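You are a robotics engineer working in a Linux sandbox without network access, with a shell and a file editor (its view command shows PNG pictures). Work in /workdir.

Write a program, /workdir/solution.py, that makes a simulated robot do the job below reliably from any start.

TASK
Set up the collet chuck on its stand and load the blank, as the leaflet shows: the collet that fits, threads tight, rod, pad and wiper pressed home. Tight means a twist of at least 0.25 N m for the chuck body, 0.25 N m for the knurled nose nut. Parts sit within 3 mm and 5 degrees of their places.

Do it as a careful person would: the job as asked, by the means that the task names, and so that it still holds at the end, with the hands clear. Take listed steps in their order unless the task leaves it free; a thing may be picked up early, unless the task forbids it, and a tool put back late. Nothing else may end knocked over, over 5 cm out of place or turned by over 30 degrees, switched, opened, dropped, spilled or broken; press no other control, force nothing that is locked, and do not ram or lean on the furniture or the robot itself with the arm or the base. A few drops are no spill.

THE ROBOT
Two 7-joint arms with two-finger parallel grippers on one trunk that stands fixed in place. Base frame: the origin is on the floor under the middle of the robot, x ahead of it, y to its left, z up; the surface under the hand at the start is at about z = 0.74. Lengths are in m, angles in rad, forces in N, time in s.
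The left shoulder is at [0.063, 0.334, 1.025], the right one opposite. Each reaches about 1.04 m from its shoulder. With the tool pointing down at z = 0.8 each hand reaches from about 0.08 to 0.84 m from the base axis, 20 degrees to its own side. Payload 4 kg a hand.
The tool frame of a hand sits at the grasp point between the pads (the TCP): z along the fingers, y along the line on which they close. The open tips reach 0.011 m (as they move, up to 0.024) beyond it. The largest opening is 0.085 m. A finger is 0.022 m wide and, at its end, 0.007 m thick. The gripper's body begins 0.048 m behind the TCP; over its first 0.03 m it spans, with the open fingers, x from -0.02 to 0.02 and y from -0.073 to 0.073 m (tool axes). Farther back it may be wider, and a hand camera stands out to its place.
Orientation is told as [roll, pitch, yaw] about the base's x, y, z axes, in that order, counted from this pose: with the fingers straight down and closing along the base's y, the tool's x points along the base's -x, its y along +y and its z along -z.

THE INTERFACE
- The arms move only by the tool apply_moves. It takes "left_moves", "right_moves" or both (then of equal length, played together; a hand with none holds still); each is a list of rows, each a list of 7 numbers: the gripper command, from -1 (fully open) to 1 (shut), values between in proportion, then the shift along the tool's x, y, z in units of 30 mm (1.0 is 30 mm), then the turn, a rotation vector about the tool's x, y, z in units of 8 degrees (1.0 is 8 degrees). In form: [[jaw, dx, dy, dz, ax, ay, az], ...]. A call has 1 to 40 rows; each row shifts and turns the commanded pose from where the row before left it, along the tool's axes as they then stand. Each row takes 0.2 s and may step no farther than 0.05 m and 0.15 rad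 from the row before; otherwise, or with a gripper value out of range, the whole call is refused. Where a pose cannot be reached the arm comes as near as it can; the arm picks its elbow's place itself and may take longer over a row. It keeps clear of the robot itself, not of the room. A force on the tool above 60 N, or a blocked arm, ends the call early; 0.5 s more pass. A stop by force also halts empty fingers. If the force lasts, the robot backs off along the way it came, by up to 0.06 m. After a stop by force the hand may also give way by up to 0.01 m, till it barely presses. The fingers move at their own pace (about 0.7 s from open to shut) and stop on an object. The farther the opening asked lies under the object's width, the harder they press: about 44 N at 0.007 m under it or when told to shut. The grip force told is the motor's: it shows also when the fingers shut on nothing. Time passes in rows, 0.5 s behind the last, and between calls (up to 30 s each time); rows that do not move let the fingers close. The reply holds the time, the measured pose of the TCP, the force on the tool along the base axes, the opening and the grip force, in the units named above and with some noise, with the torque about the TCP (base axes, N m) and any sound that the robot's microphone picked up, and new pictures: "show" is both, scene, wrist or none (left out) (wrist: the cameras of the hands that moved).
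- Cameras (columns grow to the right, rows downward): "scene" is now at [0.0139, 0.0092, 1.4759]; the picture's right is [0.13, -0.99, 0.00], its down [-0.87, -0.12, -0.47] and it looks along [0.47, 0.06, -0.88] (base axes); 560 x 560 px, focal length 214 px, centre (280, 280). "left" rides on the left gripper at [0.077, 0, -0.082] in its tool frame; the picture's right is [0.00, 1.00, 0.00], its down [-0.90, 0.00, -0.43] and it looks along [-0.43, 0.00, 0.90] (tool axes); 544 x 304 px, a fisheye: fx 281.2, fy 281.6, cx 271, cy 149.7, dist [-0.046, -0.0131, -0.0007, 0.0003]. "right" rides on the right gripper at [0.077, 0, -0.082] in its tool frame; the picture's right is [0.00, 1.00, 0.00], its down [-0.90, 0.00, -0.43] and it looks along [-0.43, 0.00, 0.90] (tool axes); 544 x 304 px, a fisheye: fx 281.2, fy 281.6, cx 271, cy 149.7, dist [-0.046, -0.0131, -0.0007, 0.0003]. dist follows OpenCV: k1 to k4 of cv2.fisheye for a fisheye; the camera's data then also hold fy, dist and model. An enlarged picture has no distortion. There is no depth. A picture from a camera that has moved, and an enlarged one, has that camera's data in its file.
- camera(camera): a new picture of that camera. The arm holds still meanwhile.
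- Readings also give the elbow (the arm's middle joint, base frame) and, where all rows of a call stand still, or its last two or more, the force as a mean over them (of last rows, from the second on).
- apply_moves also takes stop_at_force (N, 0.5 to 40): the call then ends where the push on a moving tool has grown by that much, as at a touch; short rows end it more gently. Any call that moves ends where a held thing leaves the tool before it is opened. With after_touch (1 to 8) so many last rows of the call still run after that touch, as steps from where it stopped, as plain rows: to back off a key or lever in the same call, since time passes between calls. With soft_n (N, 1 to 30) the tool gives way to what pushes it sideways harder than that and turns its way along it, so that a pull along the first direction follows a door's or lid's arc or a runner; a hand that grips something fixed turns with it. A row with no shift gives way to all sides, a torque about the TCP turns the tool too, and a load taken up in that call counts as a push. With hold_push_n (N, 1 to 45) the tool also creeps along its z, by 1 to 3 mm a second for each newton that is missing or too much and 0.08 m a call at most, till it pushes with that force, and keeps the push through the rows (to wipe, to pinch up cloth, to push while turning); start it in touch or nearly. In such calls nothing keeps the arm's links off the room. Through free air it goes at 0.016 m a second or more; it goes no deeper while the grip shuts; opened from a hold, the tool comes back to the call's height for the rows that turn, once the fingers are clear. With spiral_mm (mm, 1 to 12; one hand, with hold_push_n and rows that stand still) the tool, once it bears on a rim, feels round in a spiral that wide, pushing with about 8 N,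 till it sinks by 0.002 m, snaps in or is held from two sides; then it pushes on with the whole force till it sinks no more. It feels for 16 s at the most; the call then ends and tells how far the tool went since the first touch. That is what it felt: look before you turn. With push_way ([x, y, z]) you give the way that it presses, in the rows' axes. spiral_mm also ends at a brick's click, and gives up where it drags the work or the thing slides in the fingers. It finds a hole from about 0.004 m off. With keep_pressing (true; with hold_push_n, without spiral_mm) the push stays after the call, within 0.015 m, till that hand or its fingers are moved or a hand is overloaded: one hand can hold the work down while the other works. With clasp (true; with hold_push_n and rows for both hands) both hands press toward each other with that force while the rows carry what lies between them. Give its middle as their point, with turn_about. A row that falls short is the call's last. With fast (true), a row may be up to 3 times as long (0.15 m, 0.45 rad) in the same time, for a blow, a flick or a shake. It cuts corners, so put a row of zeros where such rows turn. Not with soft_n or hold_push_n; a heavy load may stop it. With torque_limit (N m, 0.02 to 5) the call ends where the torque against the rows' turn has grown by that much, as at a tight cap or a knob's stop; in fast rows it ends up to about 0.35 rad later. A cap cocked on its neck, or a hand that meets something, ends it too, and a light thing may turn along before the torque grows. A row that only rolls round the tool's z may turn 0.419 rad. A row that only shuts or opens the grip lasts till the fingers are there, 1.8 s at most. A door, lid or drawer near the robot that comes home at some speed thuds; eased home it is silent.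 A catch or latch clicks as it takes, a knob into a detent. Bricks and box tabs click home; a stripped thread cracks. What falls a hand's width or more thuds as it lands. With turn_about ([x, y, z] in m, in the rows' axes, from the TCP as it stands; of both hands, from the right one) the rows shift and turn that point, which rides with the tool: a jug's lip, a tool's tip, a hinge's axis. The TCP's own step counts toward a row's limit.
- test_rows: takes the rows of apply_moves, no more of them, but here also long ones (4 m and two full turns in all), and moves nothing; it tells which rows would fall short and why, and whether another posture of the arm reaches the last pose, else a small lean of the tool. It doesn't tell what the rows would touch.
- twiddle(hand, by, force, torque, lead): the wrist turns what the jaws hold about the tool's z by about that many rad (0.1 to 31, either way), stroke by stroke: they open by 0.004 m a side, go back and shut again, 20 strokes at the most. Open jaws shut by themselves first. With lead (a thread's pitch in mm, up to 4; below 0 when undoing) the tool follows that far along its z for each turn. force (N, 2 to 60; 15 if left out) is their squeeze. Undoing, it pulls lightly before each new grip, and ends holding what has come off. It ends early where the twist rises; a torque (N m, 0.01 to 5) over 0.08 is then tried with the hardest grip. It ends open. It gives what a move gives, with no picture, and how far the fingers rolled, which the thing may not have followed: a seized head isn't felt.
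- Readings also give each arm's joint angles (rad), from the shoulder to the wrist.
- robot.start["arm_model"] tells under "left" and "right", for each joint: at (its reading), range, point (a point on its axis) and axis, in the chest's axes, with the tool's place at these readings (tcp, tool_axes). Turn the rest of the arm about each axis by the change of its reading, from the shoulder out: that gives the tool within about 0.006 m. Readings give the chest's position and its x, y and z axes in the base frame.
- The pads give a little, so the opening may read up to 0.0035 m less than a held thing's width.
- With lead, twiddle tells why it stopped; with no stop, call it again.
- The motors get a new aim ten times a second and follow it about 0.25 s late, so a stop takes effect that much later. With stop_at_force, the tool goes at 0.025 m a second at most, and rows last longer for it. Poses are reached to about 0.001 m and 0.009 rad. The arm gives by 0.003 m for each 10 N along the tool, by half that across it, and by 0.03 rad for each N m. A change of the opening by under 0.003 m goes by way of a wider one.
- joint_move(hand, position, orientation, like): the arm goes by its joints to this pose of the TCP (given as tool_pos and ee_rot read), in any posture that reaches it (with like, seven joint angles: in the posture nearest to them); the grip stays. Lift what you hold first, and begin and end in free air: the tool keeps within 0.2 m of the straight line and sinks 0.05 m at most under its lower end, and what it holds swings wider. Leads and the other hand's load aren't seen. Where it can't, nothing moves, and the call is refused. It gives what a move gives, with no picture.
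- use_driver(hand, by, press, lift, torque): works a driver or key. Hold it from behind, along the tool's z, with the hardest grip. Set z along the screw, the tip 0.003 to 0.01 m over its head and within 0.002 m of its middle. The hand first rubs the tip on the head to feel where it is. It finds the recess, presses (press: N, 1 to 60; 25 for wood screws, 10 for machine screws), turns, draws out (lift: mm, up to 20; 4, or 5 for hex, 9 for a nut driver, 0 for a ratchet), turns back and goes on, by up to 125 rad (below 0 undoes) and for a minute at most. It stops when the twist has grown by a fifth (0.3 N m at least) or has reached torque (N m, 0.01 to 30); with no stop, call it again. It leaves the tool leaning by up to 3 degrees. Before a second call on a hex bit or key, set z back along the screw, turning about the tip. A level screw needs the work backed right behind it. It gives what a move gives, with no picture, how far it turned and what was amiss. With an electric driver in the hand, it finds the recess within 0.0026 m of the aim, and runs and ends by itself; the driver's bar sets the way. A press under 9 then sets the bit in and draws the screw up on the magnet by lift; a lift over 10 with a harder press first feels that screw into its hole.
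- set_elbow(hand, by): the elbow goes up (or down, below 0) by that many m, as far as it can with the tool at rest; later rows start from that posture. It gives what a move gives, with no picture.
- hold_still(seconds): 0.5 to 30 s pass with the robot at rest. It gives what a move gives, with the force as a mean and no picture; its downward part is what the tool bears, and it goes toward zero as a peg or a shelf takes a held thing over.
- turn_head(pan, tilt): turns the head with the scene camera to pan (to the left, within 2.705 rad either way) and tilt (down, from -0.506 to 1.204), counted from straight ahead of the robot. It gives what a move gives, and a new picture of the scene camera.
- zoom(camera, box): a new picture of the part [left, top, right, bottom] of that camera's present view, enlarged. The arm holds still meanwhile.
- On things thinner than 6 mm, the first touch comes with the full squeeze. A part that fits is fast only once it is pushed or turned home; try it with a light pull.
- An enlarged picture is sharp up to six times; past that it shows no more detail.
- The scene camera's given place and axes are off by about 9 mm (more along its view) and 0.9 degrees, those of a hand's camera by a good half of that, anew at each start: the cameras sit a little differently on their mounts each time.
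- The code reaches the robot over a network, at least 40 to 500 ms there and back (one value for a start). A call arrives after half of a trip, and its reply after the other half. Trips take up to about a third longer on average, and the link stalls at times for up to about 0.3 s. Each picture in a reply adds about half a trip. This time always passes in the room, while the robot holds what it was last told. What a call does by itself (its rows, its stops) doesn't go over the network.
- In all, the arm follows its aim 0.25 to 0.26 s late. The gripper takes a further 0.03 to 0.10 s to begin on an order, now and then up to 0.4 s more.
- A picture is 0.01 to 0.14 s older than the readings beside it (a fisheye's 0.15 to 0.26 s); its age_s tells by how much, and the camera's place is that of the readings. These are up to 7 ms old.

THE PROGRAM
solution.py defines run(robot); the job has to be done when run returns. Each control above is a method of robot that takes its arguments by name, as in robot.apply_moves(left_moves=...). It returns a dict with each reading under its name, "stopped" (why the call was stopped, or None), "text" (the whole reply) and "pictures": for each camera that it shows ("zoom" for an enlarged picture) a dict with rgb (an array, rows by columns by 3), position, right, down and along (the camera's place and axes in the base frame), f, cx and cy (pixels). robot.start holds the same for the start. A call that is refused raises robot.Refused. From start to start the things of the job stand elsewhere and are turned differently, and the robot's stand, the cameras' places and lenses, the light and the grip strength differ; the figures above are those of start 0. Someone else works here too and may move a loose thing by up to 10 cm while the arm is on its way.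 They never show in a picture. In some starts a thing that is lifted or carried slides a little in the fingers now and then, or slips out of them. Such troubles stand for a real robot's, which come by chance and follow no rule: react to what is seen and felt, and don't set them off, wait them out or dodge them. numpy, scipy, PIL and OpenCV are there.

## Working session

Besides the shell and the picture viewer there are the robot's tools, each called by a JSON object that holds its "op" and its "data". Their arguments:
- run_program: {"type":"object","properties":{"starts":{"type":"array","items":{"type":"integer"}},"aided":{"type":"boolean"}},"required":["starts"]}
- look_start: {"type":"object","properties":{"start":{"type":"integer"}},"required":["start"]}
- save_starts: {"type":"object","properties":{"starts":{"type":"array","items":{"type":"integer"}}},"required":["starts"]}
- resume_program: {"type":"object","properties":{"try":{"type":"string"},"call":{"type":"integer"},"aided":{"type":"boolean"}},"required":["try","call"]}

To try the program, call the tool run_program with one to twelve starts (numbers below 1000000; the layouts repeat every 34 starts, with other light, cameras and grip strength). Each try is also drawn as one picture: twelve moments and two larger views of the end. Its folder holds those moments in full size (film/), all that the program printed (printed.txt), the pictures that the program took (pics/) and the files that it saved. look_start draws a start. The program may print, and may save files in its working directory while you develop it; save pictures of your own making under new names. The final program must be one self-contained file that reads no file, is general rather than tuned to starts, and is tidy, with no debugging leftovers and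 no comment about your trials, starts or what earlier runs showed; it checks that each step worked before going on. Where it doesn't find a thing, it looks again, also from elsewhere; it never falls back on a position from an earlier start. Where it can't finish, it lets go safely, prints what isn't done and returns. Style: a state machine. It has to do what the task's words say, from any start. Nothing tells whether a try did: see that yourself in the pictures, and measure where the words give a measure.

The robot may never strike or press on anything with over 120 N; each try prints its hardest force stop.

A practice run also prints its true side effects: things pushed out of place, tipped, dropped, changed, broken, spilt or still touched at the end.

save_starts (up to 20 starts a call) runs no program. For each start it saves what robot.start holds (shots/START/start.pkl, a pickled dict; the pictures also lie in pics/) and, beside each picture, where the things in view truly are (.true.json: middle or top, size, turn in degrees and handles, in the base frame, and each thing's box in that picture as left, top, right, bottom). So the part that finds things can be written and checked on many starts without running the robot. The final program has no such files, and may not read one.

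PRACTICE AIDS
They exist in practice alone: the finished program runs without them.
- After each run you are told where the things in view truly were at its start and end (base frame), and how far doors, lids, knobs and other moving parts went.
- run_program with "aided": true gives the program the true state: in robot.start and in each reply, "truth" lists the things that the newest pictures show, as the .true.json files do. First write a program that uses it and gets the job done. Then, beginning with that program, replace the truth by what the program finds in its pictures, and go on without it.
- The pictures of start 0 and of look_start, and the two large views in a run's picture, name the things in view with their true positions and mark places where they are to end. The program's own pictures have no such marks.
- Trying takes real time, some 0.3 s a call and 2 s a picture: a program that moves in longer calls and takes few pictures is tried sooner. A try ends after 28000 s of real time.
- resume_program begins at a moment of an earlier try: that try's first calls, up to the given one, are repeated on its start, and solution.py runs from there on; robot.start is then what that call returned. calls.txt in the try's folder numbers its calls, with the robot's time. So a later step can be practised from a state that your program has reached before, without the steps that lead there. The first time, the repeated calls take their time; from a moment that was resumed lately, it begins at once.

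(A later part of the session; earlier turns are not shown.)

{"op": "run_program", "data": {"starts": [1,2,3,4,5,6,7,8,9,10,11,12], "aided": true}}

```text
start 1: the program ran to its end; ended at 538 s after 235 calls; force stops 0; side effects: none; picture: runs/011_start1/film.png
truly, at the start (base frame, m): blue spacer ring middle [0.638, 0.488, 0.745], turned -113.0 degrees; red band collet middle [0.539, 0.084, 0.761], turned 96.0 degrees; slim sleeve blank middle [0.41, 0.048, 0.775], turned 3.0 degrees; bronze thrust ring middle [0.559, 0.591, 0.744], turned 172.0 degrees; stop rod middle [0.634, 0.271, 0.762], turned -114.0 degrees; brass stop pad middle [0.469, 0.292, 0.747], turned 133.0 degrees; chuck body middle [0.512, 0.494, 0.771], turned 54.0 degrees; knurled nose nut middle [0.679, 0.091, 0.758], turned 110.0 degrees; orange wiper ring middle [0.751, -0.141, 0.747], turned 126.0 degrees; stop rod holder middle [0.56, 0.33, 0.749], turned -90.0 degrees; green band collet middle [0.56, -0.01, 0.761], turned -90.0 degrees
truly, at the end (base frame, m): blue spacer ring middle [0.595, 0.16, 0.785], turned -146.0 degrees; red band collet middle [0.594, 0.161, 0.848], turned 104.0 degrees; slim sleeve blank middle [0.422, 0.15, 0.775], turned 6.0 degrees; bronze thrust ring middle [0.559, 0.591, 0.744], turned 172.0 degrees; stop rod middle [0.595, 0.16, 0.81], turned -126.0 degrees; brass stop pad middle [0.595, 0.16, 0.829], turned 119.0 degrees; chuck body middle [0.595, 0.16, 0.821], turned 5.0 degrees; knurled nose nut middle [0.679, 0.091, 0.758], turned 110.0 degrees; orange wiper ring middle [0.751, -0.141, 0.747], turned 126.0 degrees; stop rod holder middle [0.56, 0.33, 0.749], turned -90.0 degrees
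INSERT: the brass stop pad has slid in the fingers
INSERT: the sleeve blank has slid in the fingers
INSPECT: the sleeve blank does not show between the fingers
INSPECT: the sleeve blank does not show between the fingers
INSPECT: the sleeve blank does not show between the fingers
INSPECT: the sleeve blank does not show between the fingers
INSPECT: the sleeve blank does not show between the fingers
INSPECT: the sleeve blank does not show between the fingers
INSPECT: the sleeve blank does not show between the fingers
INSPECT: the sleeve blank does not show between the fingers
Not done: sleeve blank, bronze thrust ring, knurled nose nut, orange wiper ring.

start 2: the program ran to its end; ended at 412 s after 175 calls; force stops 0; side effects: none; picture: runs/011_start2/film.png
truly, at the start (base frame, m): blue spacer ring middle [0.795, 0.39, 0.745], turned 120.0 degrees; red band collet middle [0.619, -0.167, 0.761], turned -92.0 degrees; slim sleeve blank middle [0.561, -0.01, 0.775], turned -82.0 degrees; bronze thrust ring middle [0.571, 0.243, 0.744], turned -164.0 degrees; stop rod middle [0.739, 0.176, 0.762], turned -129.0 degrees; brass stop pad middle [0.649, 0.503, 0.747], turned 33.0 degrees; chuck body middle [0.781, 0.281, 0.771], turned -177.0 degrees; knurled nose nut middle [0.528, 0.133, 0.758], turned -46.0 degrees; orange wiper ring middle [0.696, -0.224, 0.747], turned 143.0 degrees; green band collet middle [0.66, -0.06, 0.761], turned -90.0 degrees; stop rod holder middle [0.66, 0.28, 0.749], turned -90.0 degrees
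truly, at the end (base frame, m): blue spacer ring middle [0.795, 0.39, 0.745], turned 120.0 degrees; red band collet middle [0.619, -0.167, 0.761], turned -92.0 degrees; slim sleeve blank middle [0.561, -0.01, 0.775], turned -82.0 degrees; bronze thrust ring middle [0.571, 0.243, 0.744], turned -164.0 degrees; stop rod middle [0.695, 0.11, 0.81], turned -135.0 degrees; brass stop pad middle [0.198, 0.114, 0.056], turned 6.0 degrees; chuck body middle [0.781, 0.281, 0.771], turned -177.0 degrees; knurled nose nut middle [0.528, 0.133, 0.758], turned -46.0 degrees; orange wiper ring middle [0.696, -0.224, 0.747], turned 143.0 degrees
ALIGN: the left hand did not arrive: stopped in row 16 (left hand): the held thing left the tool; the commanded pose is now the measured one
LOCATE: no hand gets at the brass stop pad
LOCATE: no hand gets at the brass stop pad
LOCATE: no hand gets at the brass stop pad
LOCATE: no hand gets at the brass stop pad
LOCATE: no hand gets at the brass stop pad
LOCATE: no hand gets at the brass stop pad
LOCATE: no hand gets at the brass stop pad
LOCATE: no hand gets at the brass stop pad
Not done: brass stop pad, blue spacer ring, chuck body, red band collet, sleeve blank, bronze thrust ring, knurled nose nut, orange wiper ring.

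start 3: the program ran to its end; ended at 494 s after 223 calls; force stops 0; side effects: none; picture: runs/011_start3/film.png
truly, at the start (base frame, m): blue spacer ring middle [0.441, 0.039, 0.745], turned -104.0 degrees; red band collet middle [0.714, -0.072, 0.761], turned -3.0 degrees; slim sleeve blank middle [0.755, -0.33, 0.775], turned -42.0 degrees; bronze thrust ring middle [0.579, 0.103, 0.744], turned 177.0 degrees; stop rod middle [0.627, 0.171, 0.762], turned -65.0 degrees; brass stop pad middle [0.726, -0.003, 0.747], turned 77.0 degrees; chuck body middle [0.483, 0.246, 0.771], turned -179.0 degrees; knurled nose nut middle [0.444, -0.054, 0.758], turned 174.0 degrees; orange wiper ring middle [0.485, -0.3, 0.747], turned 70.0 degrees; stop rod holder middle [0.56, 0.18, 0.749], turned -90.0 degrees; green band collet middle [0.56, -0.16, 0.761], turned -90.0 degrees; chuck leaflet middle [0.866, 0.012, 0.873], turned -90.0 degrees
truly, at the end (base frame, m): blue spacer ring middle [0.441, 0.039, 0.745], turned -104.0 degrees; red band collet middle [0.714, -0.072, 0.761], turned -3.0 degrees; slim sleeve blank middle [0.755, -0.33, 0.775], turned -42.0 degrees; bronze thrust ring middle [0.579, 0.102, 0.744], turned 177.0 degrees; stop rod middle [0.595, 0.01, 0.81], turned -80.0 degrees; brass stop pad middle [0.584, 0.099, 0.751], turned -98.0 degrees; chuck body middle [0.483, 0.246, 0.771], turned -179.0 degrees; knurled nose nut middle [0.444, -0.054, 0.758], turned 174.0 degrees; orange wiper ring middle [0.485, -0.3, 0.747], turned 70.0 degrees
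ALIGN: the stop rod does not show between the fingers
ALIGN: the left hand did not arrive: stopped in row 18 (left hand): the held thing left the tool; the commanded pose is now the measured one
LOCATE: no hand gets at the brass stop pad
LOCATE: no hand gets at the brass stop pad
LOCATE: no hand gets at the brass stop pad
LOCATE: no hand gets at the brass stop pad
LOCATE: no hand gets at the brass stop pad
LOCATE: no hand gets at the brass stop pad
LOCATE: no hand gets at the brass stop pad
LOCATE: no hand gets at the brass stop pad
Not done: brass stop pad, blue spacer ring, chuck body, red band collet, sleeve blank, bronze thrust ring, knurled nose nut, orange wiper ring.

start 4: the program did not end by itself; ended at 15 s after 11 calls; force stops 0; side effects: none; picture: runs/011_start4/film.png
truly, at the start (base frame, m): blue spacer ring middle [0.426, 0.193, 0.745], turned 1.0 degrees; red band collet middle [0.586, -0.217, 0.761], turned -172.0 degrees; slim sleeve blank middle [0.645, -0.225, 0.775], turned -97.0 degrees; bronze thrust ring middle [0.693, 0.077, 0.744], turned -22.0 degrees; stop rod middle [0.709, 0.462, 0.762], turned -71.0 degrees; brass stop pad middle [0.654, 0.208, 0.747], turned -175.0 degrees; chuck body middle [0.757, 0.355, 0.771], turned 157.0 degrees; knurled nose nut middle [0.655, -0.087, 0.758], turned -61.0 degrees; orange wiper ring middle [0.494, -0.091, 0.747], turned -35.0 degrees; green band collet middle [0.56, -0.11, 0.761], turned -90.0 degrees; stop rod holder middle [0.56, 0.23, 0.749], turned -90.0 degrees
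truly, at the end (base frame, m): blue spacer ring middle [0.426, 0.193, 0.745], turned 1.0 degrees; red band collet middle [0.586, -0.217, 0.761], turned -172.0 degrees; slim sleeve blank middle [0.645, -0.225, 0.775], turned -97.0 degrees; bronze thrust ring middle [0.693, 0.077, 0.744], turned -22.0 degrees; stop rod middle [0.709, 0.462, 0.762], turned -71.0 degrees; brass stop pad middle [0.654, 0.208, 0.747], turned -175.0 degrees; chuck body middle [0.757, 0.355, 0.771], turned 157.0 degrees; knurled nose nut middle [0.655, -0.087, 0.758], turned -61.0 degrees; orange wiper ring middle [0.494, -0.091, 0.747], turned -35.0 degrees

start 5: the program ran to its end; ended at 766 s after 328 calls; force stops 0; side effects: none; picture: runs/011_start5/film.png
truly, at the start (base frame, m): blue spacer ring middle [0.426, 0.028, 0.745], turned 124.0 degrees; red band collet middle [0.478, -0.074, 0.761], turned -143.0 degrees; slim sleeve blank middle [0.402, -0.098, 0.775], turned 164.0 degrees; bronze thrust ring middle [0.663, 0.184, 0.744], turned 85.0 degrees; stop rod middle [0.621, 0.13, 0.762], turned 121.0 degrees; brass stop pad middle [0.589, 0.008, 0.747], turned -58.0 degrees; chuck body middle [0.668, 0.347, 0.771], turned 19.0 degrees; knurled nose nut middle [0.706, -0.22, 0.758], turned 64.0 degrees; orange wiper ring middle [0.651, -0.39, 0.747], turned 116.0 degrees; green band collet middle [0.56, -0.26, 0.761], turned -90.0 degrees; stop rod holder middle [0.56, 0.08, 0.749], turned -90.0 degrees
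truly, at the end (base frame, m): blue spacer ring middle [0.595, -0.09, 0.785], turned 122.0 degrees; red band collet middle [0.595, -0.09, 0.848], turned -129.0 degrees; slim sleeve blank middle [0.595, -0.089, 0.871], turned 178.0 degrees; bronze thrust ring middle [0.595, -0.09, 0.868], turned 61.0 degrees; stop rod middle [0.595, -0.09, 0.81], turned 103.0 degrees; brass stop pad middle [0.595, -0.09, 0.829], turned -64.0 degrees; chuck body middle [0.595, -0.09, 0.821], turned -28.0 degrees; knurled nose nut middle [0.595, -0.09, 0.861], turned -91.0 degrees; orange wiper ring middle [0.595, -0.09, 0.881], turned 146.0 degrees; tee-handle hex key middle [0.59, 0.815, 0.795], turned 0.0 degrees; key holder middle [0.59, 0.815, 0.762], turned -90.0 degrees
PICK: the red band collet is not where it was
The chuck is set up and the blank is loaded.

start 6: the program ran to its end; ended at 809 s after 428 calls; force stops 0; side effects: none; picture: runs/011_start6/film.png
truly, at the start (base frame, m): blue spacer ring middle [0.689, 0.075, 0.745], turned 16.0 degrees; red band collet middle [0.51, -0.067, 0.761], turned -115.0 degrees; slim sleeve blank middle [0.571, -0.139, 0.775], turned -55.0 degrees; bronze thrust ring middle [0.834, 0.333, 0.744], turned -104.0 degrees; stop rod middle [0.865, 0.258, 0.762], turned 6.0 degrees; brass stop pad middle [0.536, 0.13, 0.747], turned 72.0 degrees; chuck body middle [0.636, 0.262, 0.771], turned 82.0 degrees; knurled nose nut middle [0.741, -0.31, 0.758], turned 105.0 degrees; orange wiper ring middle [0.727, -0.14, 0.747], turned 143.0 degrees; green band collet middle [0.61, -0.21, 0.761], turned -90.0 degrees; stop rod holder middle [0.61, 0.13, 0.749], turned -90.0 degrees
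truly, at the end (base frame, m): blue spacer ring middle [0.645, -0.04, 0.785], turned 5.0 degrees; red band collet middle [0.48, 0.031, 0.761], turned -126.0 degrees; slim sleeve blank middle [0.571, -0.139, 0.775], turned -55.0 degrees; bronze thrust ring middle [0.834, 0.333, 0.744], turned -104.0 degrees; stop rod middle [0.645, -0.04, 0.81], turned -26.0 degrees; brass stop pad middle [0.645, -0.04, 0.829], turned 58.0 degrees; chuck body middle [0.645, -0.04, 0.821], turned -29.0 degrees; knurled nose nut middle [0.741, -0.31, 0.758], turned 105.0 degrees; orange wiper ring middle [0.727, -0.14, 0.747], turned 143.0 degrees
PICK: the brass stop pad is not where it was
ALIGN: the red band collet has slid in the fingers
ALIGN: the left hand did not arrive: stopped in row 13 (left hand): the held thing left the tool; the commanded pose is now the measured one
INSPECT: the red band collet does not show between the fingers
INSPECT: the red band collet does not show between the fingers
INSPECT: the red band collet does not show between the fingers
INSPECT: the red band collet does not show between the fingers
INSPECT: the red band collet does not show between the fingers
INSPECT: the red band collet does not show between the fingers
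INSPECT: the red band collet does not show between the fingers
Not done: red band collet, sleeve blank, bronze thrust ring, knurled nose nut, orange wiper ring.

start 7: the program ran to its end; ended at 757 s after 212 calls; force stops 0; side effects: none; picture: runs/011_start7/film.png
truly, at the start (base frame, m): blue spacer ring middle [0.479, 0.046, 0.745], turned 7.0 degrees; red band collet middle [0.78, -0.252, 0.761], turned 20.0 degrees; slim sleeve blank middle [0.776, -0.333, 0.775], turned -125.0 degrees; bronze thrust ring middle [0.628, 0.494, 0.744], turned 129.0 degrees; stop rod middle [0.722, 0.016, 0.762], turned 101.0 degrees; brass stop pad middle [0.689, 0.24, 0.747], turned 153.0 degrees; chuck body middle [0.745, 0.521, 0.771], turned -168.0 degrees; knurled nose nut middle [0.523, -0.276, 0.758], turned 71.0 degrees; orange wiper ring middle [0.723, -0.149, 0.747], turned 44.0 degrees; stop rod holder middle [0.61, 0.23, 0.749], turned -90.0 degrees; green band collet middle [0.61, -0.11, 0.761], turned -90.0 degrees
truly, at the end (base frame, m): blue spacer ring middle [0.479, 0.046, 0.745], turned 7.0 degrees; red band collet middle [0.78, -0.252, 0.761], turned 20.0 degrees; slim sleeve blank middle [0.776, -0.333, 0.775], turned -125.0 degrees; bronze thrust ring middle [0.628, 0.494, 0.744], turned 129.0 degrees; stop rod middle [0.504, -0.074, 0.75], turned 112.0 degrees; brass stop pad middle [0.689, 0.24, 0.747], turned 153.0 degrees; chuck body middle [0.745, 0.521, 0.771], turned -168.0 degrees; knurled nose nut middle [0.523, -0.276, 0.758], turned 71.0 degrees; orange wiper ring middle [0.723, -0.149, 0.747], turned 44.0 degrees
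SET_DOWN: the left hand did not arrive: stopped in row 18 (left hand): the held thing left the tool; the commanded pose is now the measured one
LOCATE: no hand gets at the stop rod
LOCATE: the stop rod is not where it was
LOCATE: no hand gets at the stop rod
LOCATE: no hand gets at the stop rod
LOCATE: the stop rod is not where it was
LOCATE: the stop rod is not where it was
LOCATE: no hand gets at the stop rod
LOCATE: the stop rod is not where it was
Not done: stop rod, brass stop pad, blue spacer ring, chuck body, red band collet, sleeve blank, bronze thrust ring, knurled nose nut, orange wiper ring.

start 8: the program ran to its end; ended at 824 s after 380 calls; force stops 0; side effects: none; picture: runs/011_start8/film.png
truly, at the start (base frame, m): blue spacer ring middle [0.769, 0.196, 0.745], turned 176.0 degrees; red band collet middle [0.727, -0.163, 0.761], turned 131.0 degrees; slim sleeve blank middle [0.715, -0.232, 0.775], turned 71.0 degrees; bronze thrust ring middle [0.632, 0.214, 0.744], turned 148.0 degrees; stop rod middle [0.611, 0.022, 0.762], turned -114.0 degrees; brass stop pad middle [0.609, 0.295, 0.747], turned -36.0 degrees; chuck body middle [0.718, 0.314, 0.771], turned 138.0 degrees; knurled nose nut middle [0.428, -0.046, 0.758], turned -39.0 degrees; orange wiper ring middle [0.599, -0.281, 0.747], turned 75.0 degrees; green band collet middle [0.61, -0.21, 0.761], turned -90.0 degrees; stop rod holder middle [0.61, 0.13, 0.749], turned -90.0 degrees
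truly, at the end (base frame, m): blue spacer ring middle [0.645, -0.04, 0.785], turned 162.0 degrees; red band collet middle [0.645, -0.04, 0.848], turned 140.0 degrees; slim sleeve blank middle [0.645, -0.041, 0.871], turned 96.0 degrees; bronze thrust ring middle [0.646, -0.04, 0.868], turned 105.0 degrees; stop rod middle [0.645, -0.04, 0.81], turned -120.0 degrees; brass stop pad middle [0.645, -0.04, 0.829], turned -55.0 degrees; chuck body middle [0.645, -0.04, 0.821], turned 98.0 degrees; knurled nose nut middle [0.645, -0.04, 0.861], turned -71.0 degrees; orange wiper ring middle [0.645, -0.04, 0.881], turned 95.0 degrees
PICK: the brass stop pad is not where it was
INSERT: the brass stop pad has slid in the fingers
INSERT: the brass stop pad has slid in the fingers
INSERT: the sleeve blank has slid in the fingers
The chuck is set up and the blank is loaded.

start 9: the program ran to its end; ended at 727 s after 303 calls; force stops 0; side effects: none; picture: runs/011_start9/film.png
truly, at the start (base frame, m): blue spacer ring middle [0.453, 0.409, 0.745], turned -140.0 degrees; red band collet middle [0.588, -0.238, 0.761], turned 4.0 degrees; slim sleeve blank middle [0.725, -0.374, 0.775], turned -164.0 degrees; bronze thrust ring middle [0.446, 0.094, 0.744], turned -19.0 degrees; stop rod middle [0.698, 0.024, 0.762], turned 159.0 degrees; brass stop pad middle [0.494, 0.017, 0.747], turned -95.0 degrees; chuck body middle [0.662, 0.176, 0.771], turned -30.0 degrees; knurled nose nut middle [0.464, -0.188, 0.758], turned -95.0 degrees; orange wiper ring middle [0.684, -0.072, 0.747], turned 100.0 degrees; green band collet middle [0.56, -0.16, 0.761], turned -90.0 degrees; stop rod holder middle [0.56, 0.18, 0.749], turned -90.0 degrees
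truly, at the end (base frame, m): blue spacer ring middle [0.595, 0.01, 0.785], turned 178.0 degrees; red band collet middle [0.595, 0.01, 0.848], turned 27.0 degrees; slim sleeve blank middle [0.596, 0.01, 0.871], turned -128.0 degrees; bronze thrust ring middle [0.596, 0.01, 0.868], turned -34.0 degrees; stop rod middle [0.595, 0.01, 0.81], turned 154.0 degrees; brass stop pad middle [0.595, 0.01, 0.829], turned -90.0 degrees; chuck body middle [0.595, 0.01, 0.821], turned -55.0 degrees; knurled nose nut middle [0.595, 0.01, 0.861], turned 118.0 degrees; orange wiper ring middle [0.595, 0.01, 0.881], turned 110.0 degrees
The chuck is set up and the blank is loaded.

start 10: the program ran to its end; ended at 871 s after 370 calls; force stops 0; side effects: none; picture: runs/011_start10/film.png
truly, at the start (base frame, m): blue spacer ring middle [0.416, 0.03, 0.745], turned 21.0 degrees; red band collet middle [0.545, -0.425, 0.761], turned 110.0 degrees; slim sleeve blank middle [0.589, -0.32, 0.775], turned 122.0 degrees; bronze thrust ring middle [0.434, 0.344, 0.744], turned -114.0 degrees; stop rod middle [0.702, 0.104, 0.762], turned 138.0 degrees; brass stop pad middle [0.417, -0.058, 0.747], turned 9.0 degrees; chuck body middle [0.536, -0.133, 0.771], turned -26.0 degrees; knurled nose nut middle [0.683, -0.087, 0.758], turned -14.0 degrees; orange wiper ring middle [0.641, -0.248, 0.747], turned 141.0 degrees; stop rod holder middle [0.56, 0.13, 0.749], turned -90.0 degrees; green band collet middle [0.56, -0.21, 0.761], turned -90.0 degrees
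truly, at the end (base frame, m): blue spacer ring middle [0.595, -0.039, 0.785], turned 27.0 degrees; red band collet middle [0.595, -0.04, 0.848], turned 148.0 degrees; slim sleeve blank middle [0.595, -0.04, 0.871], turned 145.0 degrees; bronze thrust ring middle [0.595, -0.04, 0.868], turned -151.0 degrees; stop rod middle [0.595, -0.04, 0.81], turned 122.0 degrees; brass stop pad middle [0.595, -0.04, 0.829], turned 20.0 degrees; chuck body middle [0.595, -0.04, 0.821], turned -27.0 degrees; knurled nose nut middle [0.595, -0.04, 0.861], turned -28.0 degrees; orange wiper ring middle [0.595, -0.04, 0.881], turned 162.0 degrees; tee-handle hex key middle [0.59, 0.865, 0.795], turned 0.0 degrees
INSERT: the brass stop pad has slid in the fingers
INSERT: the sleeve blank has slid in the fingers
The chuck is set up and the blank is loaded.

start 11: the program ran to its end; ended at 618 s after 264 calls; force stops 0; side effects: none; picture: runs/011_start11/film.png
truly, at the start (base frame, m): blue spacer ring middle [0.481, 0.284, 0.745], turned 79.0 degrees; red band collet middle [0.62, -0.123, 0.761], turned 87.0 degrees; slim sleeve blank middle [0.432, -0.216, 0.775], turned 81.0 degrees; bronze thrust ring middle [0.613, 0.411, 0.744], turned 153.0 degrees; stop rod middle [0.562, 0.079, 0.762], turned -31.0 degrees; brass stop pad middle [0.755, 0.057, 0.747], turned 130.0 degrees; chuck body middle [0.658, 0.307, 0.771], turned 22.0 degrees; knurled nose nut middle [0.661, -0.427, 0.758], turned 78.0 degrees; orange wiper ring middle [0.621, -0.266, 0.747], turned 140.0 degrees; stop rod holder middle [0.56, 0.18, 0.749], turned -90.0 degrees; green band collet middle [0.56, -0.16, 0.761], turned -90.0 degrees
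truly, at the end (base frame, m): blue spacer ring middle [0.594, 0.005, 0.8], turned 44.0 degrees; red band collet middle [0.62, -0.123, 0.761], turned 87.0 degrees; slim sleeve blank middle [0.432, -0.216, 0.775], turned 81.0 degrees; bronze thrust ring middle [0.613, 0.411, 0.744], turned 153.0 degrees; stop rod middle [0.595, 0.01, 0.81], turned -38.0 degrees; brass stop pad middle [0.595, 0.01, 0.829], turned 131.0 degrees; chuck body middle [0.658, 0.307, 0.771], turned 22.0 degrees; knurled nose nut middle [0.661, -0.427, 0.758], turned 78.0 degrees; orange wiper ring middle [0.621, -0.266, 0.747], turned 140.0 degrees
ALIGN: the left hand did not arrive: stopped in row 7 (left hand): the held thing left the tool; the commanded pose is now the measured one
INSERT: the blue spacer ring does not go down
ALIGN: the left hand did not arrive: stopped in row 6 (left hand): the held thing left the tool; the commanded pose is now the measured one
LOCATE: no hand gets at the blue spacer ring
PICK: the blue spacer ring is not where it was
LOCATE: the blue spacer ring is not where it was
LOCATE: the blue spacer ring is not where it was
LOCATE: no hand gets at the blue spacer ring
LOCATE: no hand gets at the blue spacer ring
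Not done: blue spacer ring, chuck body, red band collet, sleeve blank, bronze thrust ring, knurled nose nut, orange wiper ring.

start 12: the program ran to its end; ended at 802 s after 362 calls; force stops 0; side effects: none; picture: runs/011_start12/film.png
truly, at the start (base frame, m): blue spacer ring middle [0.654, 0.234, 0.745], turned 76.0 degrees; red band collet middle [0.558, -0.269, 0.761], turned -132.0 degrees; slim sleeve blank middle [0.67, -0.335, 0.775], turned -129.0 degrees; bronze thrust ring middle [0.72, 0.371, 0.744], turned -135.0 degrees; stop rod middle [0.526, 0.04, 0.762], turned -98.0 degrees; brass stop pad middle [0.522, 0.098, 0.747], turned 135.0 degrees; chuck body middle [0.801, 0.304, 0.771], turned -160.0 degrees; knurled nose nut middle [0.644, -0.111, 0.758], turned 20.0 degrees; orange wiper ring middle [0.442, -0.022, 0.747], turned 60.0 degrees; green band collet middle [0.56, -0.16, 0.761], turned -90.0 degrees; stop rod holder middle [0.56, 0.18, 0.749], turned -90.0 degrees
truly, at the end (base frame, m): blue spacer ring middle [0.595, 0.009, 0.785], turned 55.0 degrees; red band collet middle [0.594, 0.01, 0.848], turned -113.0 degrees; slim sleeve blank middle [0.594, 0.01, 0.871], turned -90.0 degrees; bronze thrust ring middle [0.595, 0.011, 0.868], turned -170.0 degrees; stop rod middle [0.595, 0.01, 0.81], turned -96.0 degrees; brass stop pad middle [0.595, 0.01, 0.829], turned 131.0 degrees; chuck body middle [0.595, 0.01, 0.821], turned 160.0 degrees; knurled nose nut middle [0.595, 0.01, 0.861], turned 12.0 degrees; orange wiper ring middle [0.595, 0.01, 0.881], turned 54.0 degrees
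INSERT: the red band collet does not go down
ALIGN: the right hand did not arrive: stopped in row 8 (right hand): the held thing left the tool; the commanded pose is now the measured one
The chuck is set up and the blank is loaded.
```

```bash
cd /workdir; cat runs/011_start4/printed.txt | tail; tail -3 runs/011_start4/log.txt; ls runs/011_start4; for s in 2 3 6 7 11 12; do echo "--- $s"; grep -B9 -m1 'left the tool' runs/011_start$s/log.txt | grep -v '^    @.*xx' | cut -c1-210 | sed 's/; the commanded pose.*//'; grep -m1 'TROUBLE.*left the tool' runs/011_start$s/log.txt | sed 's/.*|//'; done
```

```text
== SURVEY  (call 0) cpu 1
  #1 4.8 l joint0 p [329.6 579.9 300. ] spin 5.3 lean 0.002 F [-0.2  0.1 -0.3] w 85.0 J [-0.8  0.2 -0.   1.7  0.   1.3  2.2]
  #2 8.7 r joint0 p [ 329.7 -580.   300.4] spin 1.0 lean 0.004 F [-0.2  0.2 -0.7] w 85.3 J [-0.7  0.2  0.1  1.7 -0.   1.3  2.2]
calls.txt
film
film.png
log.txt
pics
printed.txt
solution.py
--- 2
  #56 99.3 l apply4 p [649.4 504.4  36.8] spin 2.4 lean 0.000 F [-0.1  0.6 -0.5] w 36.7
    @57 fit s stop pad 0.92 [649.7 503.4   7.5] tilt 0.0 tool [-0.7  0.8 36.3] | T [649. 503.   7.] tilt 0 yaw 33.0
  #58 100.5 l apply2 p [649.8 503.2  27.5] spin 2.4 lean 0.000 F [ 0.6  0.1 -0.1] w 36.7
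  #59 101.7 l apply1 p [649.7 503.1  27.4] spin 2.4 lean 0.000 F [ 0.7  0.8 -0.2] w 20.7
== INSPECT brass stop pad (call 59) cpu 23
  #60 102.9 l apply3 p [649.8 503.2  47.7] spin 2.4 lean 0.000 F [ 0.   0.  -0.1] w 20.7
    @61 fit s stop pad 0.89 [650.5 503.2  27.8] tilt 0.0 tool [ 0.3  0.6 26.9] | T [649. 502.  27.] tilt 0 yaw 33.0
    @61 fit s stop pad 0.89 [650.5 503.2  27.9] tilt 0.2 tool [ 0.4  0.6 26.8] | T [649. 502.  27.] tilt 0 yaw 33.0
== ALIGN brass stop pad (call 61) cpu 23
  #62 107.0 l apply25 p [672.3 308.8 152.4] spin 2.4 lean 0.003 F [-0.4 -3.1  0. ] w 0.2 stopped in row 16 (left hand): the held thing left the tool
 T [ 207.  119. -528.] tilt 102 yaw -155.0
--- 3
  #105 173.3 l apply2 p [660.  299.6  28.5] spin 4.0 lean 0.003 F [ 0.2  0.1 -0.3] w 37.7
  #106 174.4 l apply2 p [659.8 299.6  28.1] spin 4.0 lean 0.007 F [ 0.  -1.8 -0.5] w 37.7
      MOVED brass stop pad [0.662, 0.301, 0.747] [0.66, 0.299, 0.747] 0
  #107 175.7 l apply1 p [660.  299.6  28.4] spin 4.0 lean 0.007 F [1.  0.9 0.4] w 20.5
== INSPECT brass stop pad (call 107) cpu 30
  #108 176.9 l apply3 p [660.2 300.5  46.4] spin 4.0 lean 0.007 F [-0.3  0.6  0.5] w 20.5
    @109 fit s stop pad 0.83 [659.3 299.2  25.7] tilt 0.0 tool [ 0.6  1.4 27.7] | T [660. 300.  25.] tilt 0 yaw 97.0
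    @109 fit s stop pad 0.71 [658.7 300.6  23.7] tilt 7.9 tool [-1.8  0.9 29.7] | T [660. 300.  25.] tilt 0 yaw 97.0
== ALIGN brass stop pad (call 109) cpu 31
  #110 181.7 l apply21 p [603.5  47.8 151.6] spin 4.0 lean 0.011 F [-1.3 -1.8 -0.1] w 0.0 heard: thud stopped in row 18 (left hand): the held thing left the tool
 T [584.  99.  11.] tilt 29 yaw -98.0
--- 6
  #386 715.1 l apply2 p [479.9  26.4  49.6] spin 3.9 lean 0.005 F [-0.4  0.4 -0.6] w 59.1
  #387 716.2 l apply2 p [479.7  24.6  48.9] spin 3.9 lean 0.003 F [ 0.4  0.1 -0.5] w 59.1
  #388 717.3 l apply2 p [480.8  25.9  48.9] spin 3.9 lean 0.004 F [0.3 0.  0. ] w 59.1
  #389 719.0 l apply1 p [480.6  26.1  49. ] spin 3.9 lean 0.004 F [ 0.1 -0.6  0. ] w 42.9
== INSPECT red band collet (call 389) cpu 90
  #390 720.3 l apply3 p [481.5  26.2  68.7] spin 3.9 lean 0.002 F [ 0.8  0.3 -1.1] w 42.9
    @391 fit and collet 0.48 [480.6  27.8  38.4] tilt 0.1 tool [-1.6  0.6 50.8] | T [481.  26.  40.] tilt 0 yaw -118.0
    @391 fit and collet 0.5 [480.6  30.   36.3] tilt 3.8 tool [-5.2  0.2 52.9] | T [481.  26.  40.] tilt 0 yaw -118.0
== ALIGN red band collet (call 391) cpu 91
  #392 724.1 l apply17 p [583.4 -18.  186.8] spin 3.9 lean 0.004 F [ 0.9  0.  -1.3] w 0.0 heard: thud stopped in row 13 (left hand): the held thing left the tool
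 T [501.  16.  21.] tilt 0 yaw -117.0
--- 7
    @34 fit stop rod 0.73 [721.4  17.2  22.2] tilt 0.0 tool [-4.1  0.9 60.9] | T [722.  16.  22.] tilt 0 yaw 101.0
  #35 71.1 l apply3 p [719.2  17.8  49.4] spin 3.2 lean 0.105 F [0.1 0.1 0. ] w 28.2
  #36 72.1 l apply2 p [720.3  17.9  50. ] spin 3.2 lean 0.101 F [-0.1 -0.5 -0.1] w 28.2
  #37 73.5 l apply1 p [720.4  17.6  50.5] spin 3.2 lean 0.096 F [-0.3 -0.5  0. ] w 11.9
== INSPECT stop rod (call 37) cpu 17
  #38 74.7 l apply3 p [720.3  17.9  69.2] spin 3.2 lean 0.096 F [ 0.   0.2 -0.2] w 11.9
    @39 fit stop rod 0.72 [721.9  17.8  41.1] tilt 0.0 tool [-3.4 -0.7 50. ] | T [722.  17.  41.] tilt 1 yaw 101.0
    @39 fit stop rod 0.71 [722.   17.8  41.4] tilt 0.2 tool [-3.3 -0.7 49.7] | T [722.  17.  41.] tilt 1 yaw 101.0
== SET_DOWN stop rod (call 39) cpu 18
  #40 79.8 l apply18 p [447.2 -88.   65.8] spin 3.2 lean 0.096 F [ 1.   0.3 -0.5] w 0.0 stopped in row 18 (left hand): the held thing left the tool
 T [504. -74.  10.] tilt 103 yaw 112.0
--- 11
  #104 182.2 l apply2 p [483.2 284.   22.8] spin 3.0 lean 0.003 F [-0.3  1.  -0.1] w 72.4
  #105 183.3 l apply2 p [481.4 285.7  21.8] spin 3.0 lean 0.003 F [-0.1  0.3  0.1] w 72.4
  #106 184.4 l apply2 p [481.3 284.6  21.8] spin 3.0 lean 0.003 F [-0.7  0.5 -0.9] w 72.4
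  #107 186.2 l apply1 p [481.7 284.2  21.8] spin 3.0 lean 0.005 F [ 0.2 -0.6  0.6] w 56.2
== INSPECT blue spacer ring (call 107) cpu 31
  #108 187.5 l apply3 p [482.  284.4  41.8] spin 3.0 lean 0.005 F [-0.2  0.1  0.5] w 56.2
    @109 fit pacer ring 0.86 [481.4 285.1  25.1] tilt 0.0 tool [-0.7 -0.8 21.7] | T [481. 284.  25.] tilt 0 yaw 79.0
    @109 fit pacer ring 0.86 [481.4 285.1  25. ] tilt 0.1 tool [-0.7 -0.8 21.8] | T [481. 284.  25.] tilt 0 yaw 79.0
== ALIGN blue spacer ring (call 109) cpu 32
  #110 190.1 l apply21 p [483.4 283.  147.4] spin 3.0 lean 0.009 F [0.4 0.1 0.6] w 0.3 stopped in row 7 (left hand): the held thing left the tool
 T [480. 287.   5.] tilt 0 yaw 82.0
--- 12
  #316 709.6 r apply2 p [440.8 -21.6  28.7] spin 4.2 lean 0.008 F [0.3 0.2 0.4] w 58.3
  #317 710.6 r apply2 p [442.3 -20.3  30.2] spin 4.2 lean 0.007 F [-0.1 -0.1  0.8] w 58.3
  #318 711.6 r apply2 p [442.  -21.4  30.2] spin 4.2 lean 0.004 F [ 0.2  0.4 -0.3] w 58.3
  #319 713.3 r apply1 p [442.  -21.4  30.2] spin 4.2 lean 0.004 F [ 0.3  0.5 -0.4] w 41.6
== INSPECT orange wiper ring (call 319) cpu 58
  #320 714.5 r apply3 p [441.2 -21.2  49.2] spin 4.2 lean 0.004 F [-0.7  0.2  0.1] w 41.6
    @321 fit wiper ring 0.81 [440.7 -20.7  26.2] tilt 0.0 tool [-0.7 -0.2 30. ] | T [441. -21.  26.] tilt 0 yaw 60.0
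    @321 fit wiper ring 0.81 [440.7 -20.7  26.1] tilt 0.1 tool [-0.7 -0.2 30.1] | T [441. -21.  26.] tilt 0 yaw 60.0
== ALIGN orange wiper ring (call 321) cpu 58
  #322 717.1 r apply19 p [441.8 -21.1 194.2] spin 4.2 lean 0.011 F [-0.4  0.3  1. ] w 0.1 stopped in row 8 (right hand): the held thing left the tool
 T [441. -21.   7.] tilt 0 yaw 62.0
```

```bash
cd /workdir && ls && wc -l src/*.py dev/*.py && cat src/10_head.py src/20_parts.py
```

```text
dev
mont.py
pics
runs
shots
solution.py
src
start0
   74 src/10_head.py
  186 src/20_parts.py
  241 src/30_view.py
   70 src/40_bench.py
  223 src/50_arm.py
  545 src/60_job.py
   17 dev/c0.py
   37 dev/c1.py
   32 dev/c2.py
   21 dev/common.py
   46 dev/d1.py
   14 dev/d2.py
   30 dev/e1.py
   20 dev/e2.py
   12 dev/e3.py
   35 dev/e4.py
    8 dev/ed.py
   16 dev/geo0.py
   73 dev/lib0.py
   50 dev/logger.py
    9 dev/pics.py
   10 dev/show.py
   23 dev/t1.py
   25 dev/t2.py
   23 dev/t3.py
    9 dev/t4.py
   13 dev/t5.py
   11 dev/t6.py
 1873 total
"""Sets up a collet chuck on its stand and loads the blank."""
from dataclasses import dataclass, field
from enum import Enum, auto
from functools import cached_property
from itertools import product

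import cv2
import numpy as np
from scipy.optimize import least_squares
from scipy.spatial.transform import Rotation
from scipy.special import expit

MM = 0.001
BENCH = 0.74
UP = np.array([0.0, 0.0, 1.0])
LEVEL = np.eye(3)[:2]
TOOL_DOWN = np.diag([-1.0, 1.0, -1.0])


# ---------------------------------------------------------------- geometry

def unit(v):
    return v / (np.linalg.norm(v, axis=-1, keepdims=True) + 1e-12)


def length(v):
    return float(np.linalg.norm(v))


def rot(vector):
    return Rotation.from_rotvec(vector).as_matrix()


def swing(a, b):
    """The shortest rotation vector that takes the direction a to b."""
    axis = np.cross(a, b)
    return unit(axis) * np.arctan2(length(axis), a @ b)


def at_height(point, z):
    return np.array([point[0], point[1], z])


def lattice(*spans):
    """All sums of shifts along the spans, each given as (direction, radius, step)."""
    shifts = np.zeros((1, 3))
    for direction, radius, step in spans:
        marks = np.arange(-round(radius / step), round(radius / step) + 1) * step
        shifts = (shifts[:, None] + np.outer(marks, direction)).reshape(-1, 3)
    return shifts


def level_grid(radius, step):
    return lattice((LEVEL[0], radius, step), (LEVEL[1], radius, step))


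def tool_axes(yaw, lean=0.0):
    """Fingers down, turned by yaw and leaning about the line on which they close."""
    return rot(UP * yaw) @ rot([0.0, lean, 0.0]) @ TOOL_DOWN


def split_axes(axes):
    """Tool axes as a yaw followed by a tilt (a level rotation vector)."""
    tilt = swing(-UP, axes[:, 2])
    level = rot(-tilt) @ axes @ TOOL_DOWN
    return np.arctan2(level[1, 0], level[0, 0]), tilt


def tip_reach(opening):
    """How far the finger tips stand beyond the TCP; the fingers swing on links."""
    link = 57 * MM
    return 24.5 * MM - link + np.sqrt(link ** 2 - (opening / 2 - 5 * MM) ** 2)


@dataclass
class Pose:
    """Where a round part is: the middle of its foot and the direction of its axis."""
    foot: np.ndarray
    axis: np.ndarray

    @classmethod
    def upright(cls, point, height=0.0):
        return cls(at_height(point, BENCH + height), UP)

    @property
    def frame(self):
        if self.axis[2] > -0.9:
            return rot(swing(UP, self.axis))
        return rot(swing(-UP, self.axis)) @ TOOL_DOWN

    @property
    def tilt(self):
        return float(np.arccos(np.clip(self.axis[2], -1, 1)))

    def along(self, distance):
        return self.foot + distance * self.axis

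    def place(self, points):
        return self.foot + points @ self.frame.T

    def shifted(self, shift):
        return Pose(self.foot + shift, self.axis)

    def turned(self, vector, about):
        turn = rot(vector)
        return Pose(about + turn @ (self.foot - about), turn @ self.axis)

    def into(self, position, axes):
        return Pose((self.foot - position) @ axes, self.axis @ axes)

    def out_of(self, position, axes):
        return Pose(position + axes @ self.foot, axes @ self.axis)


@dataclass(order=True)
class Match:
    score: float
    pose: Pose = field(compare=False)


# ---------------------------------------------------------------- the parts

class Solid:
    """A turned part. Its outline runs from the foot over the outside to the top, as corners
    (radius, height, finish) in mm; the finish is that of the face after the corner, and is
    left out where the face mirrors its surroundings or lies in shadow. It comes to rest with
    its axis tilted by one of the rests, in degrees. A thing that is not quite round takes up
    bulk times its radius."""

    CELL = 0.1 * MM

    def __init__(self, name, outline, rests=(0, 90, 180), reversible=False, bulk=1.0):
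        self.name, self.rests, self.reversible = name, np.radians(rests), reversible
        self.corners = np.array([corner[:2] for corner in outline]) * MM
        self.finishes = [corner[2] if len(corner) > 2 else None for corner in outline]
        self.radius, self.height = self.corners.max(axis=0)
        self.sides = np.roll(self.corners, -1, axis=0) - self.corners
        self.normals = unit(self.sides[:, ::-1] * [1, -1])
        cells = np.round(self.corners / self.CELL).astype(np.int32) + [0, 1]
        self.section = np.zeros(cells.max(axis=0)[::-1] + 2, np.uint8)
        cv2.fillPoly(self.section, [cells], 1)
        self.rims = self._sample_rims()
        self.faces = self._sample_faces()
        self.shell = self._sample_shell() * [bulk, bulk, 1]

    @staticmethod
    def _revolve(section, angles):
        radius, height = np.transpose(section)
        return np.stack(np.broadcast_arrays(radius * np.cos(angles), radius * np.sin(angles), height), axis=-1)

    def _sample_rims(self):
        """Points, outward directions and tangents on every outer corner."""
        samples = []
        for i, corner in enumerate(self.corners):
            before, after = self.sides[i - 1], self.sides[i]
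            if corner[0] > 0 and before[0] * after[1] > before[1] * after[0]:
                angles = np.linspace(0, 2 * np.pi, 64, endpoint=False) + i
                samples.append([self._revolve(corner, angles),
                                self._revolve(unit(self.normals[i - 1] + self.normals[i]), angles),
                                self._revolve([1.0, 0.0], angles + np.pi / 2)])
        return np.concatenate(samples, axis=1)

    def _sample_faces(self, count=150):
        """For each finish, points and normals spread evenly over its faces."""
        areas = np.linalg.norm(self.sides, axis=1) * (self.corners + self.sides / 2)[:, 0]
        angles = np.arange(count) * np.pi * (3 - np.sqrt(5))
        faces = {}
        for finish in dict.fromkeys(filter(None, self.finishes)):
            bounds = np.cumsum([0, *(areas * [f == finish for f in self.finishes])])
            marks = (np.arange(count) + 0.5) / count * bounds[-1]
            side = np.searchsorted(bounds, marks) - 1
            section = self.corners[side] + self.sides[side] * ((marks - bounds[side]) / areas[side])[:, None]
            faces[finish] = self._revolve(section, angles), self._revolve(self.normals[side], angles)
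        return faces

    def _sample_shell(self):
        """Points all over the outside, for keeping clear of it."""
        rings = [self._revolve(point, np.linspace(0, 2 * np.pi, int(point[0] / MM) + 4, endpoint=False))
                 for corner, side, normal in zip(self.corners, self.sides, self.normals) if normal.max() > 0.1
                 for point in np.linspace(corner, corner + side, int(length(side) / (10 * MM)) + 1, endpoint=False)]
        return np.concatenate(rings)

    def middle(self, pose):
        return pose.along(self.height / 2)

    def rest_height(self, tilt):
        """How high its middle is over the bench when it rests with this tilt."""
        return max((self.corners - [0, self.height / 2]) @ [np.sin(tilt), -np.cos(tilt)])

    def resting(self, place, tilt):
        """Its poses at rest on this place with this tilt, turned every way."""
        count = int(np.pi * np.sin(tilt) * np.hypot(self.radius, self.height / 2) / (2 * MM)) + 1
        ways = np.linspace(0, 2 * np.pi, count, endpoint=False)
        axes = self._revolve([np.sin(tilt), np.cos(tilt)], ways[ways < np.pi] if self.reversible else ways)
        return [Pose(at_height(place, BENCH + self.rest_height(tilt)) - axis * self.height / 2, axis) for axis in axes]

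    def contours(self, eye):
        """Like the rims, for the straight outlines seen from eye (in the part's frame)."""
        samples = [np.zeros((3, 0, 3))]
        for corner, side, normal in zip(self.corners, self.sides, self.normals):
            if normal[0] > 0.95 and side[1] > 4 * MM and length(eye[:2]) > 1.5 * corner[0]:
                section = corner + np.linspace(0.15, 0.85, int(side[1] / (1.5 * MM)))[:, None] * side
                offset = corner[0] - (eye[2] - corner[1]) * normal[1] / normal[0]
                for way in (-1, 1):
                    angle = np.arctan2(eye[1], eye[0]) + way * np.arccos(np.clip(offset / length(eye[:2]), -1, 1))
                    angles = np.full(len(section), angle)
                    samples.append([self._revolve(s, angles) for s in (section, normal, unit(side))])
        return np.concatenate(samples, axis=1)

    def hides(self, pose, points, eye):
        """Which of the points this solid hides from the eye."""
        frame = pose.frame
        steps = np.linspace(0, 1, 70) ** 2 * np.hypot(2 * self.radius, self.height) * 1.2
        rays = ((points - pose.foot) @ frame)[:, None] + (unit(eye - points) @ frame)[:, None] * steps[:, None]
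        column = np.minimum(np.rint(np.hypot(rays[..., 0], rays[..., 1]) / self.CELL), self.section.shape[1] - 1)
        row = np.clip(np.rint(rays[..., 2] / self.CELL) + 1, 0, self.section.shape[0] - 1)
        return self.section[row.astype(int), column.astype(int)].any(axis=1)


def collet(band, bore):
    return Solid(f"{band} band collet", [
        (bore, 0), (16.5, 0), (20.2, 25), (21.5, 26, band), (21.5, 35.2, "steel"), (20.7, 36, "steel"), (16, 36),
        (16, 40, "steel"), (15, 41, "steel"), (bore + 1, 41), (bore, 40)], rests=(0, 79, 180))


STAND = Solid("stand", [
    (0, 0), (62, 0), (62, 12.5, "slate"), (60.5, 14, "slate"), (32, 14), (32, 38.5), (30.5, 40, "steel"), (18, 40),
    (18, 59.5), (17, 60.5), (17, 62.5), (15.5, 64, "steel"), (7, 64), (6.2, 63.2), (6.2, 47), (0, 47)])
ROD = Solid("stop rod", [
    (0, 0), (4.8, 0), (6, 1.2), (6, 16), (11, 16), (11, 20.5), (10.5, 21, "steel"), (6, 21), (6, 42.8, "steel"),
    (4.8, 44, "steel"), (0, 44)], rests=(0, 102.6))
PAD = Solid("brass stop pad", [
    (0, 10), (6.2, 10), (6.2, 0.8), (7, 0, "brass"), (10, 0), (10.5, 0.5, "dim brass"), (10.5, 13),
    (9.5, 14, "brass"), (0, 14)])
SPACER = Solid("blue spacer ring", [
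    (18.5, 1), (19.5, 0, "blue"), (27.4, 0), (28, 0.6), (28, 9.4), (27.4, 10, "blue"), (19.5, 10),
    (18.5, 9)], rests=(0, 90), reversible=True)
BODY = Solid("chuck body", [
    (18, 0, "black"), (27, 0, "black"), (27, 51), (24, 52), (24, 59), (23.3, 60), (22.2, 62),
    (20.2, 62, "black"), (17, 38), (17, 20), (18, 20, "black")])
RED_COLLET = collet("red", 12.8)
GREEN_COLLET = collet("green", 10.3)
BLANK = Solid("sleeve blank", [
    (7, 1), (8, 0, "steel"), (11.5, 0), (12.5, 1), (12.5, 69), (11.5, 70, "steel"), (8, 70),
    (7, 69)], rests=(0, 90), reversible=True)
THRUST_RING = Solid("bronze thrust ring", [
    (16.3, 0.8), (17.1, 0, "brass"), (20.7, 0), (21.5, 0.8, "dim brass"), (21.5, 8.2), (20.7, 9, "brass"),
    (17.1, 9), (16.3, 8.2, "dim brass")], rests=(0, 90), reversible=True)
NUT = Solid("knurled nose nut", [
    (24, 0, "black"), (29, 0, "black"), (29, 29), (28.6, 30, "black"), (28.6, 34.2), (27.8, 35, "black"),
    (17.9, 35), (17.1, 34.2), (17.1, 30, "black"), (24, 30, "black")])
WIPER = Solid("orange wiper ring", [
    (13.2, 0.8), (14, 0, "orange"), (16.8, 0), (16.8, 5, "orange"), (21, 5, "dim orange"), (21, 13.2),
    (20.2, 14, "orange"), (14, 14), (13.2, 13.2, "dim orange")])
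HOLDER = Solid("stop rod holder", [
    (0, 0), (26, 0), (26, 18, "slate"), (7, 18), (6.2, 17), (6.2, 2), (0, 2)], bulk=1.36)

LOOSE = (BODY, NUT, SPACER, RED_COLLET, GREEN_COLLET, WIPER, THRUST_RING, BLANK, PAD, HOLDER, ROD)
```

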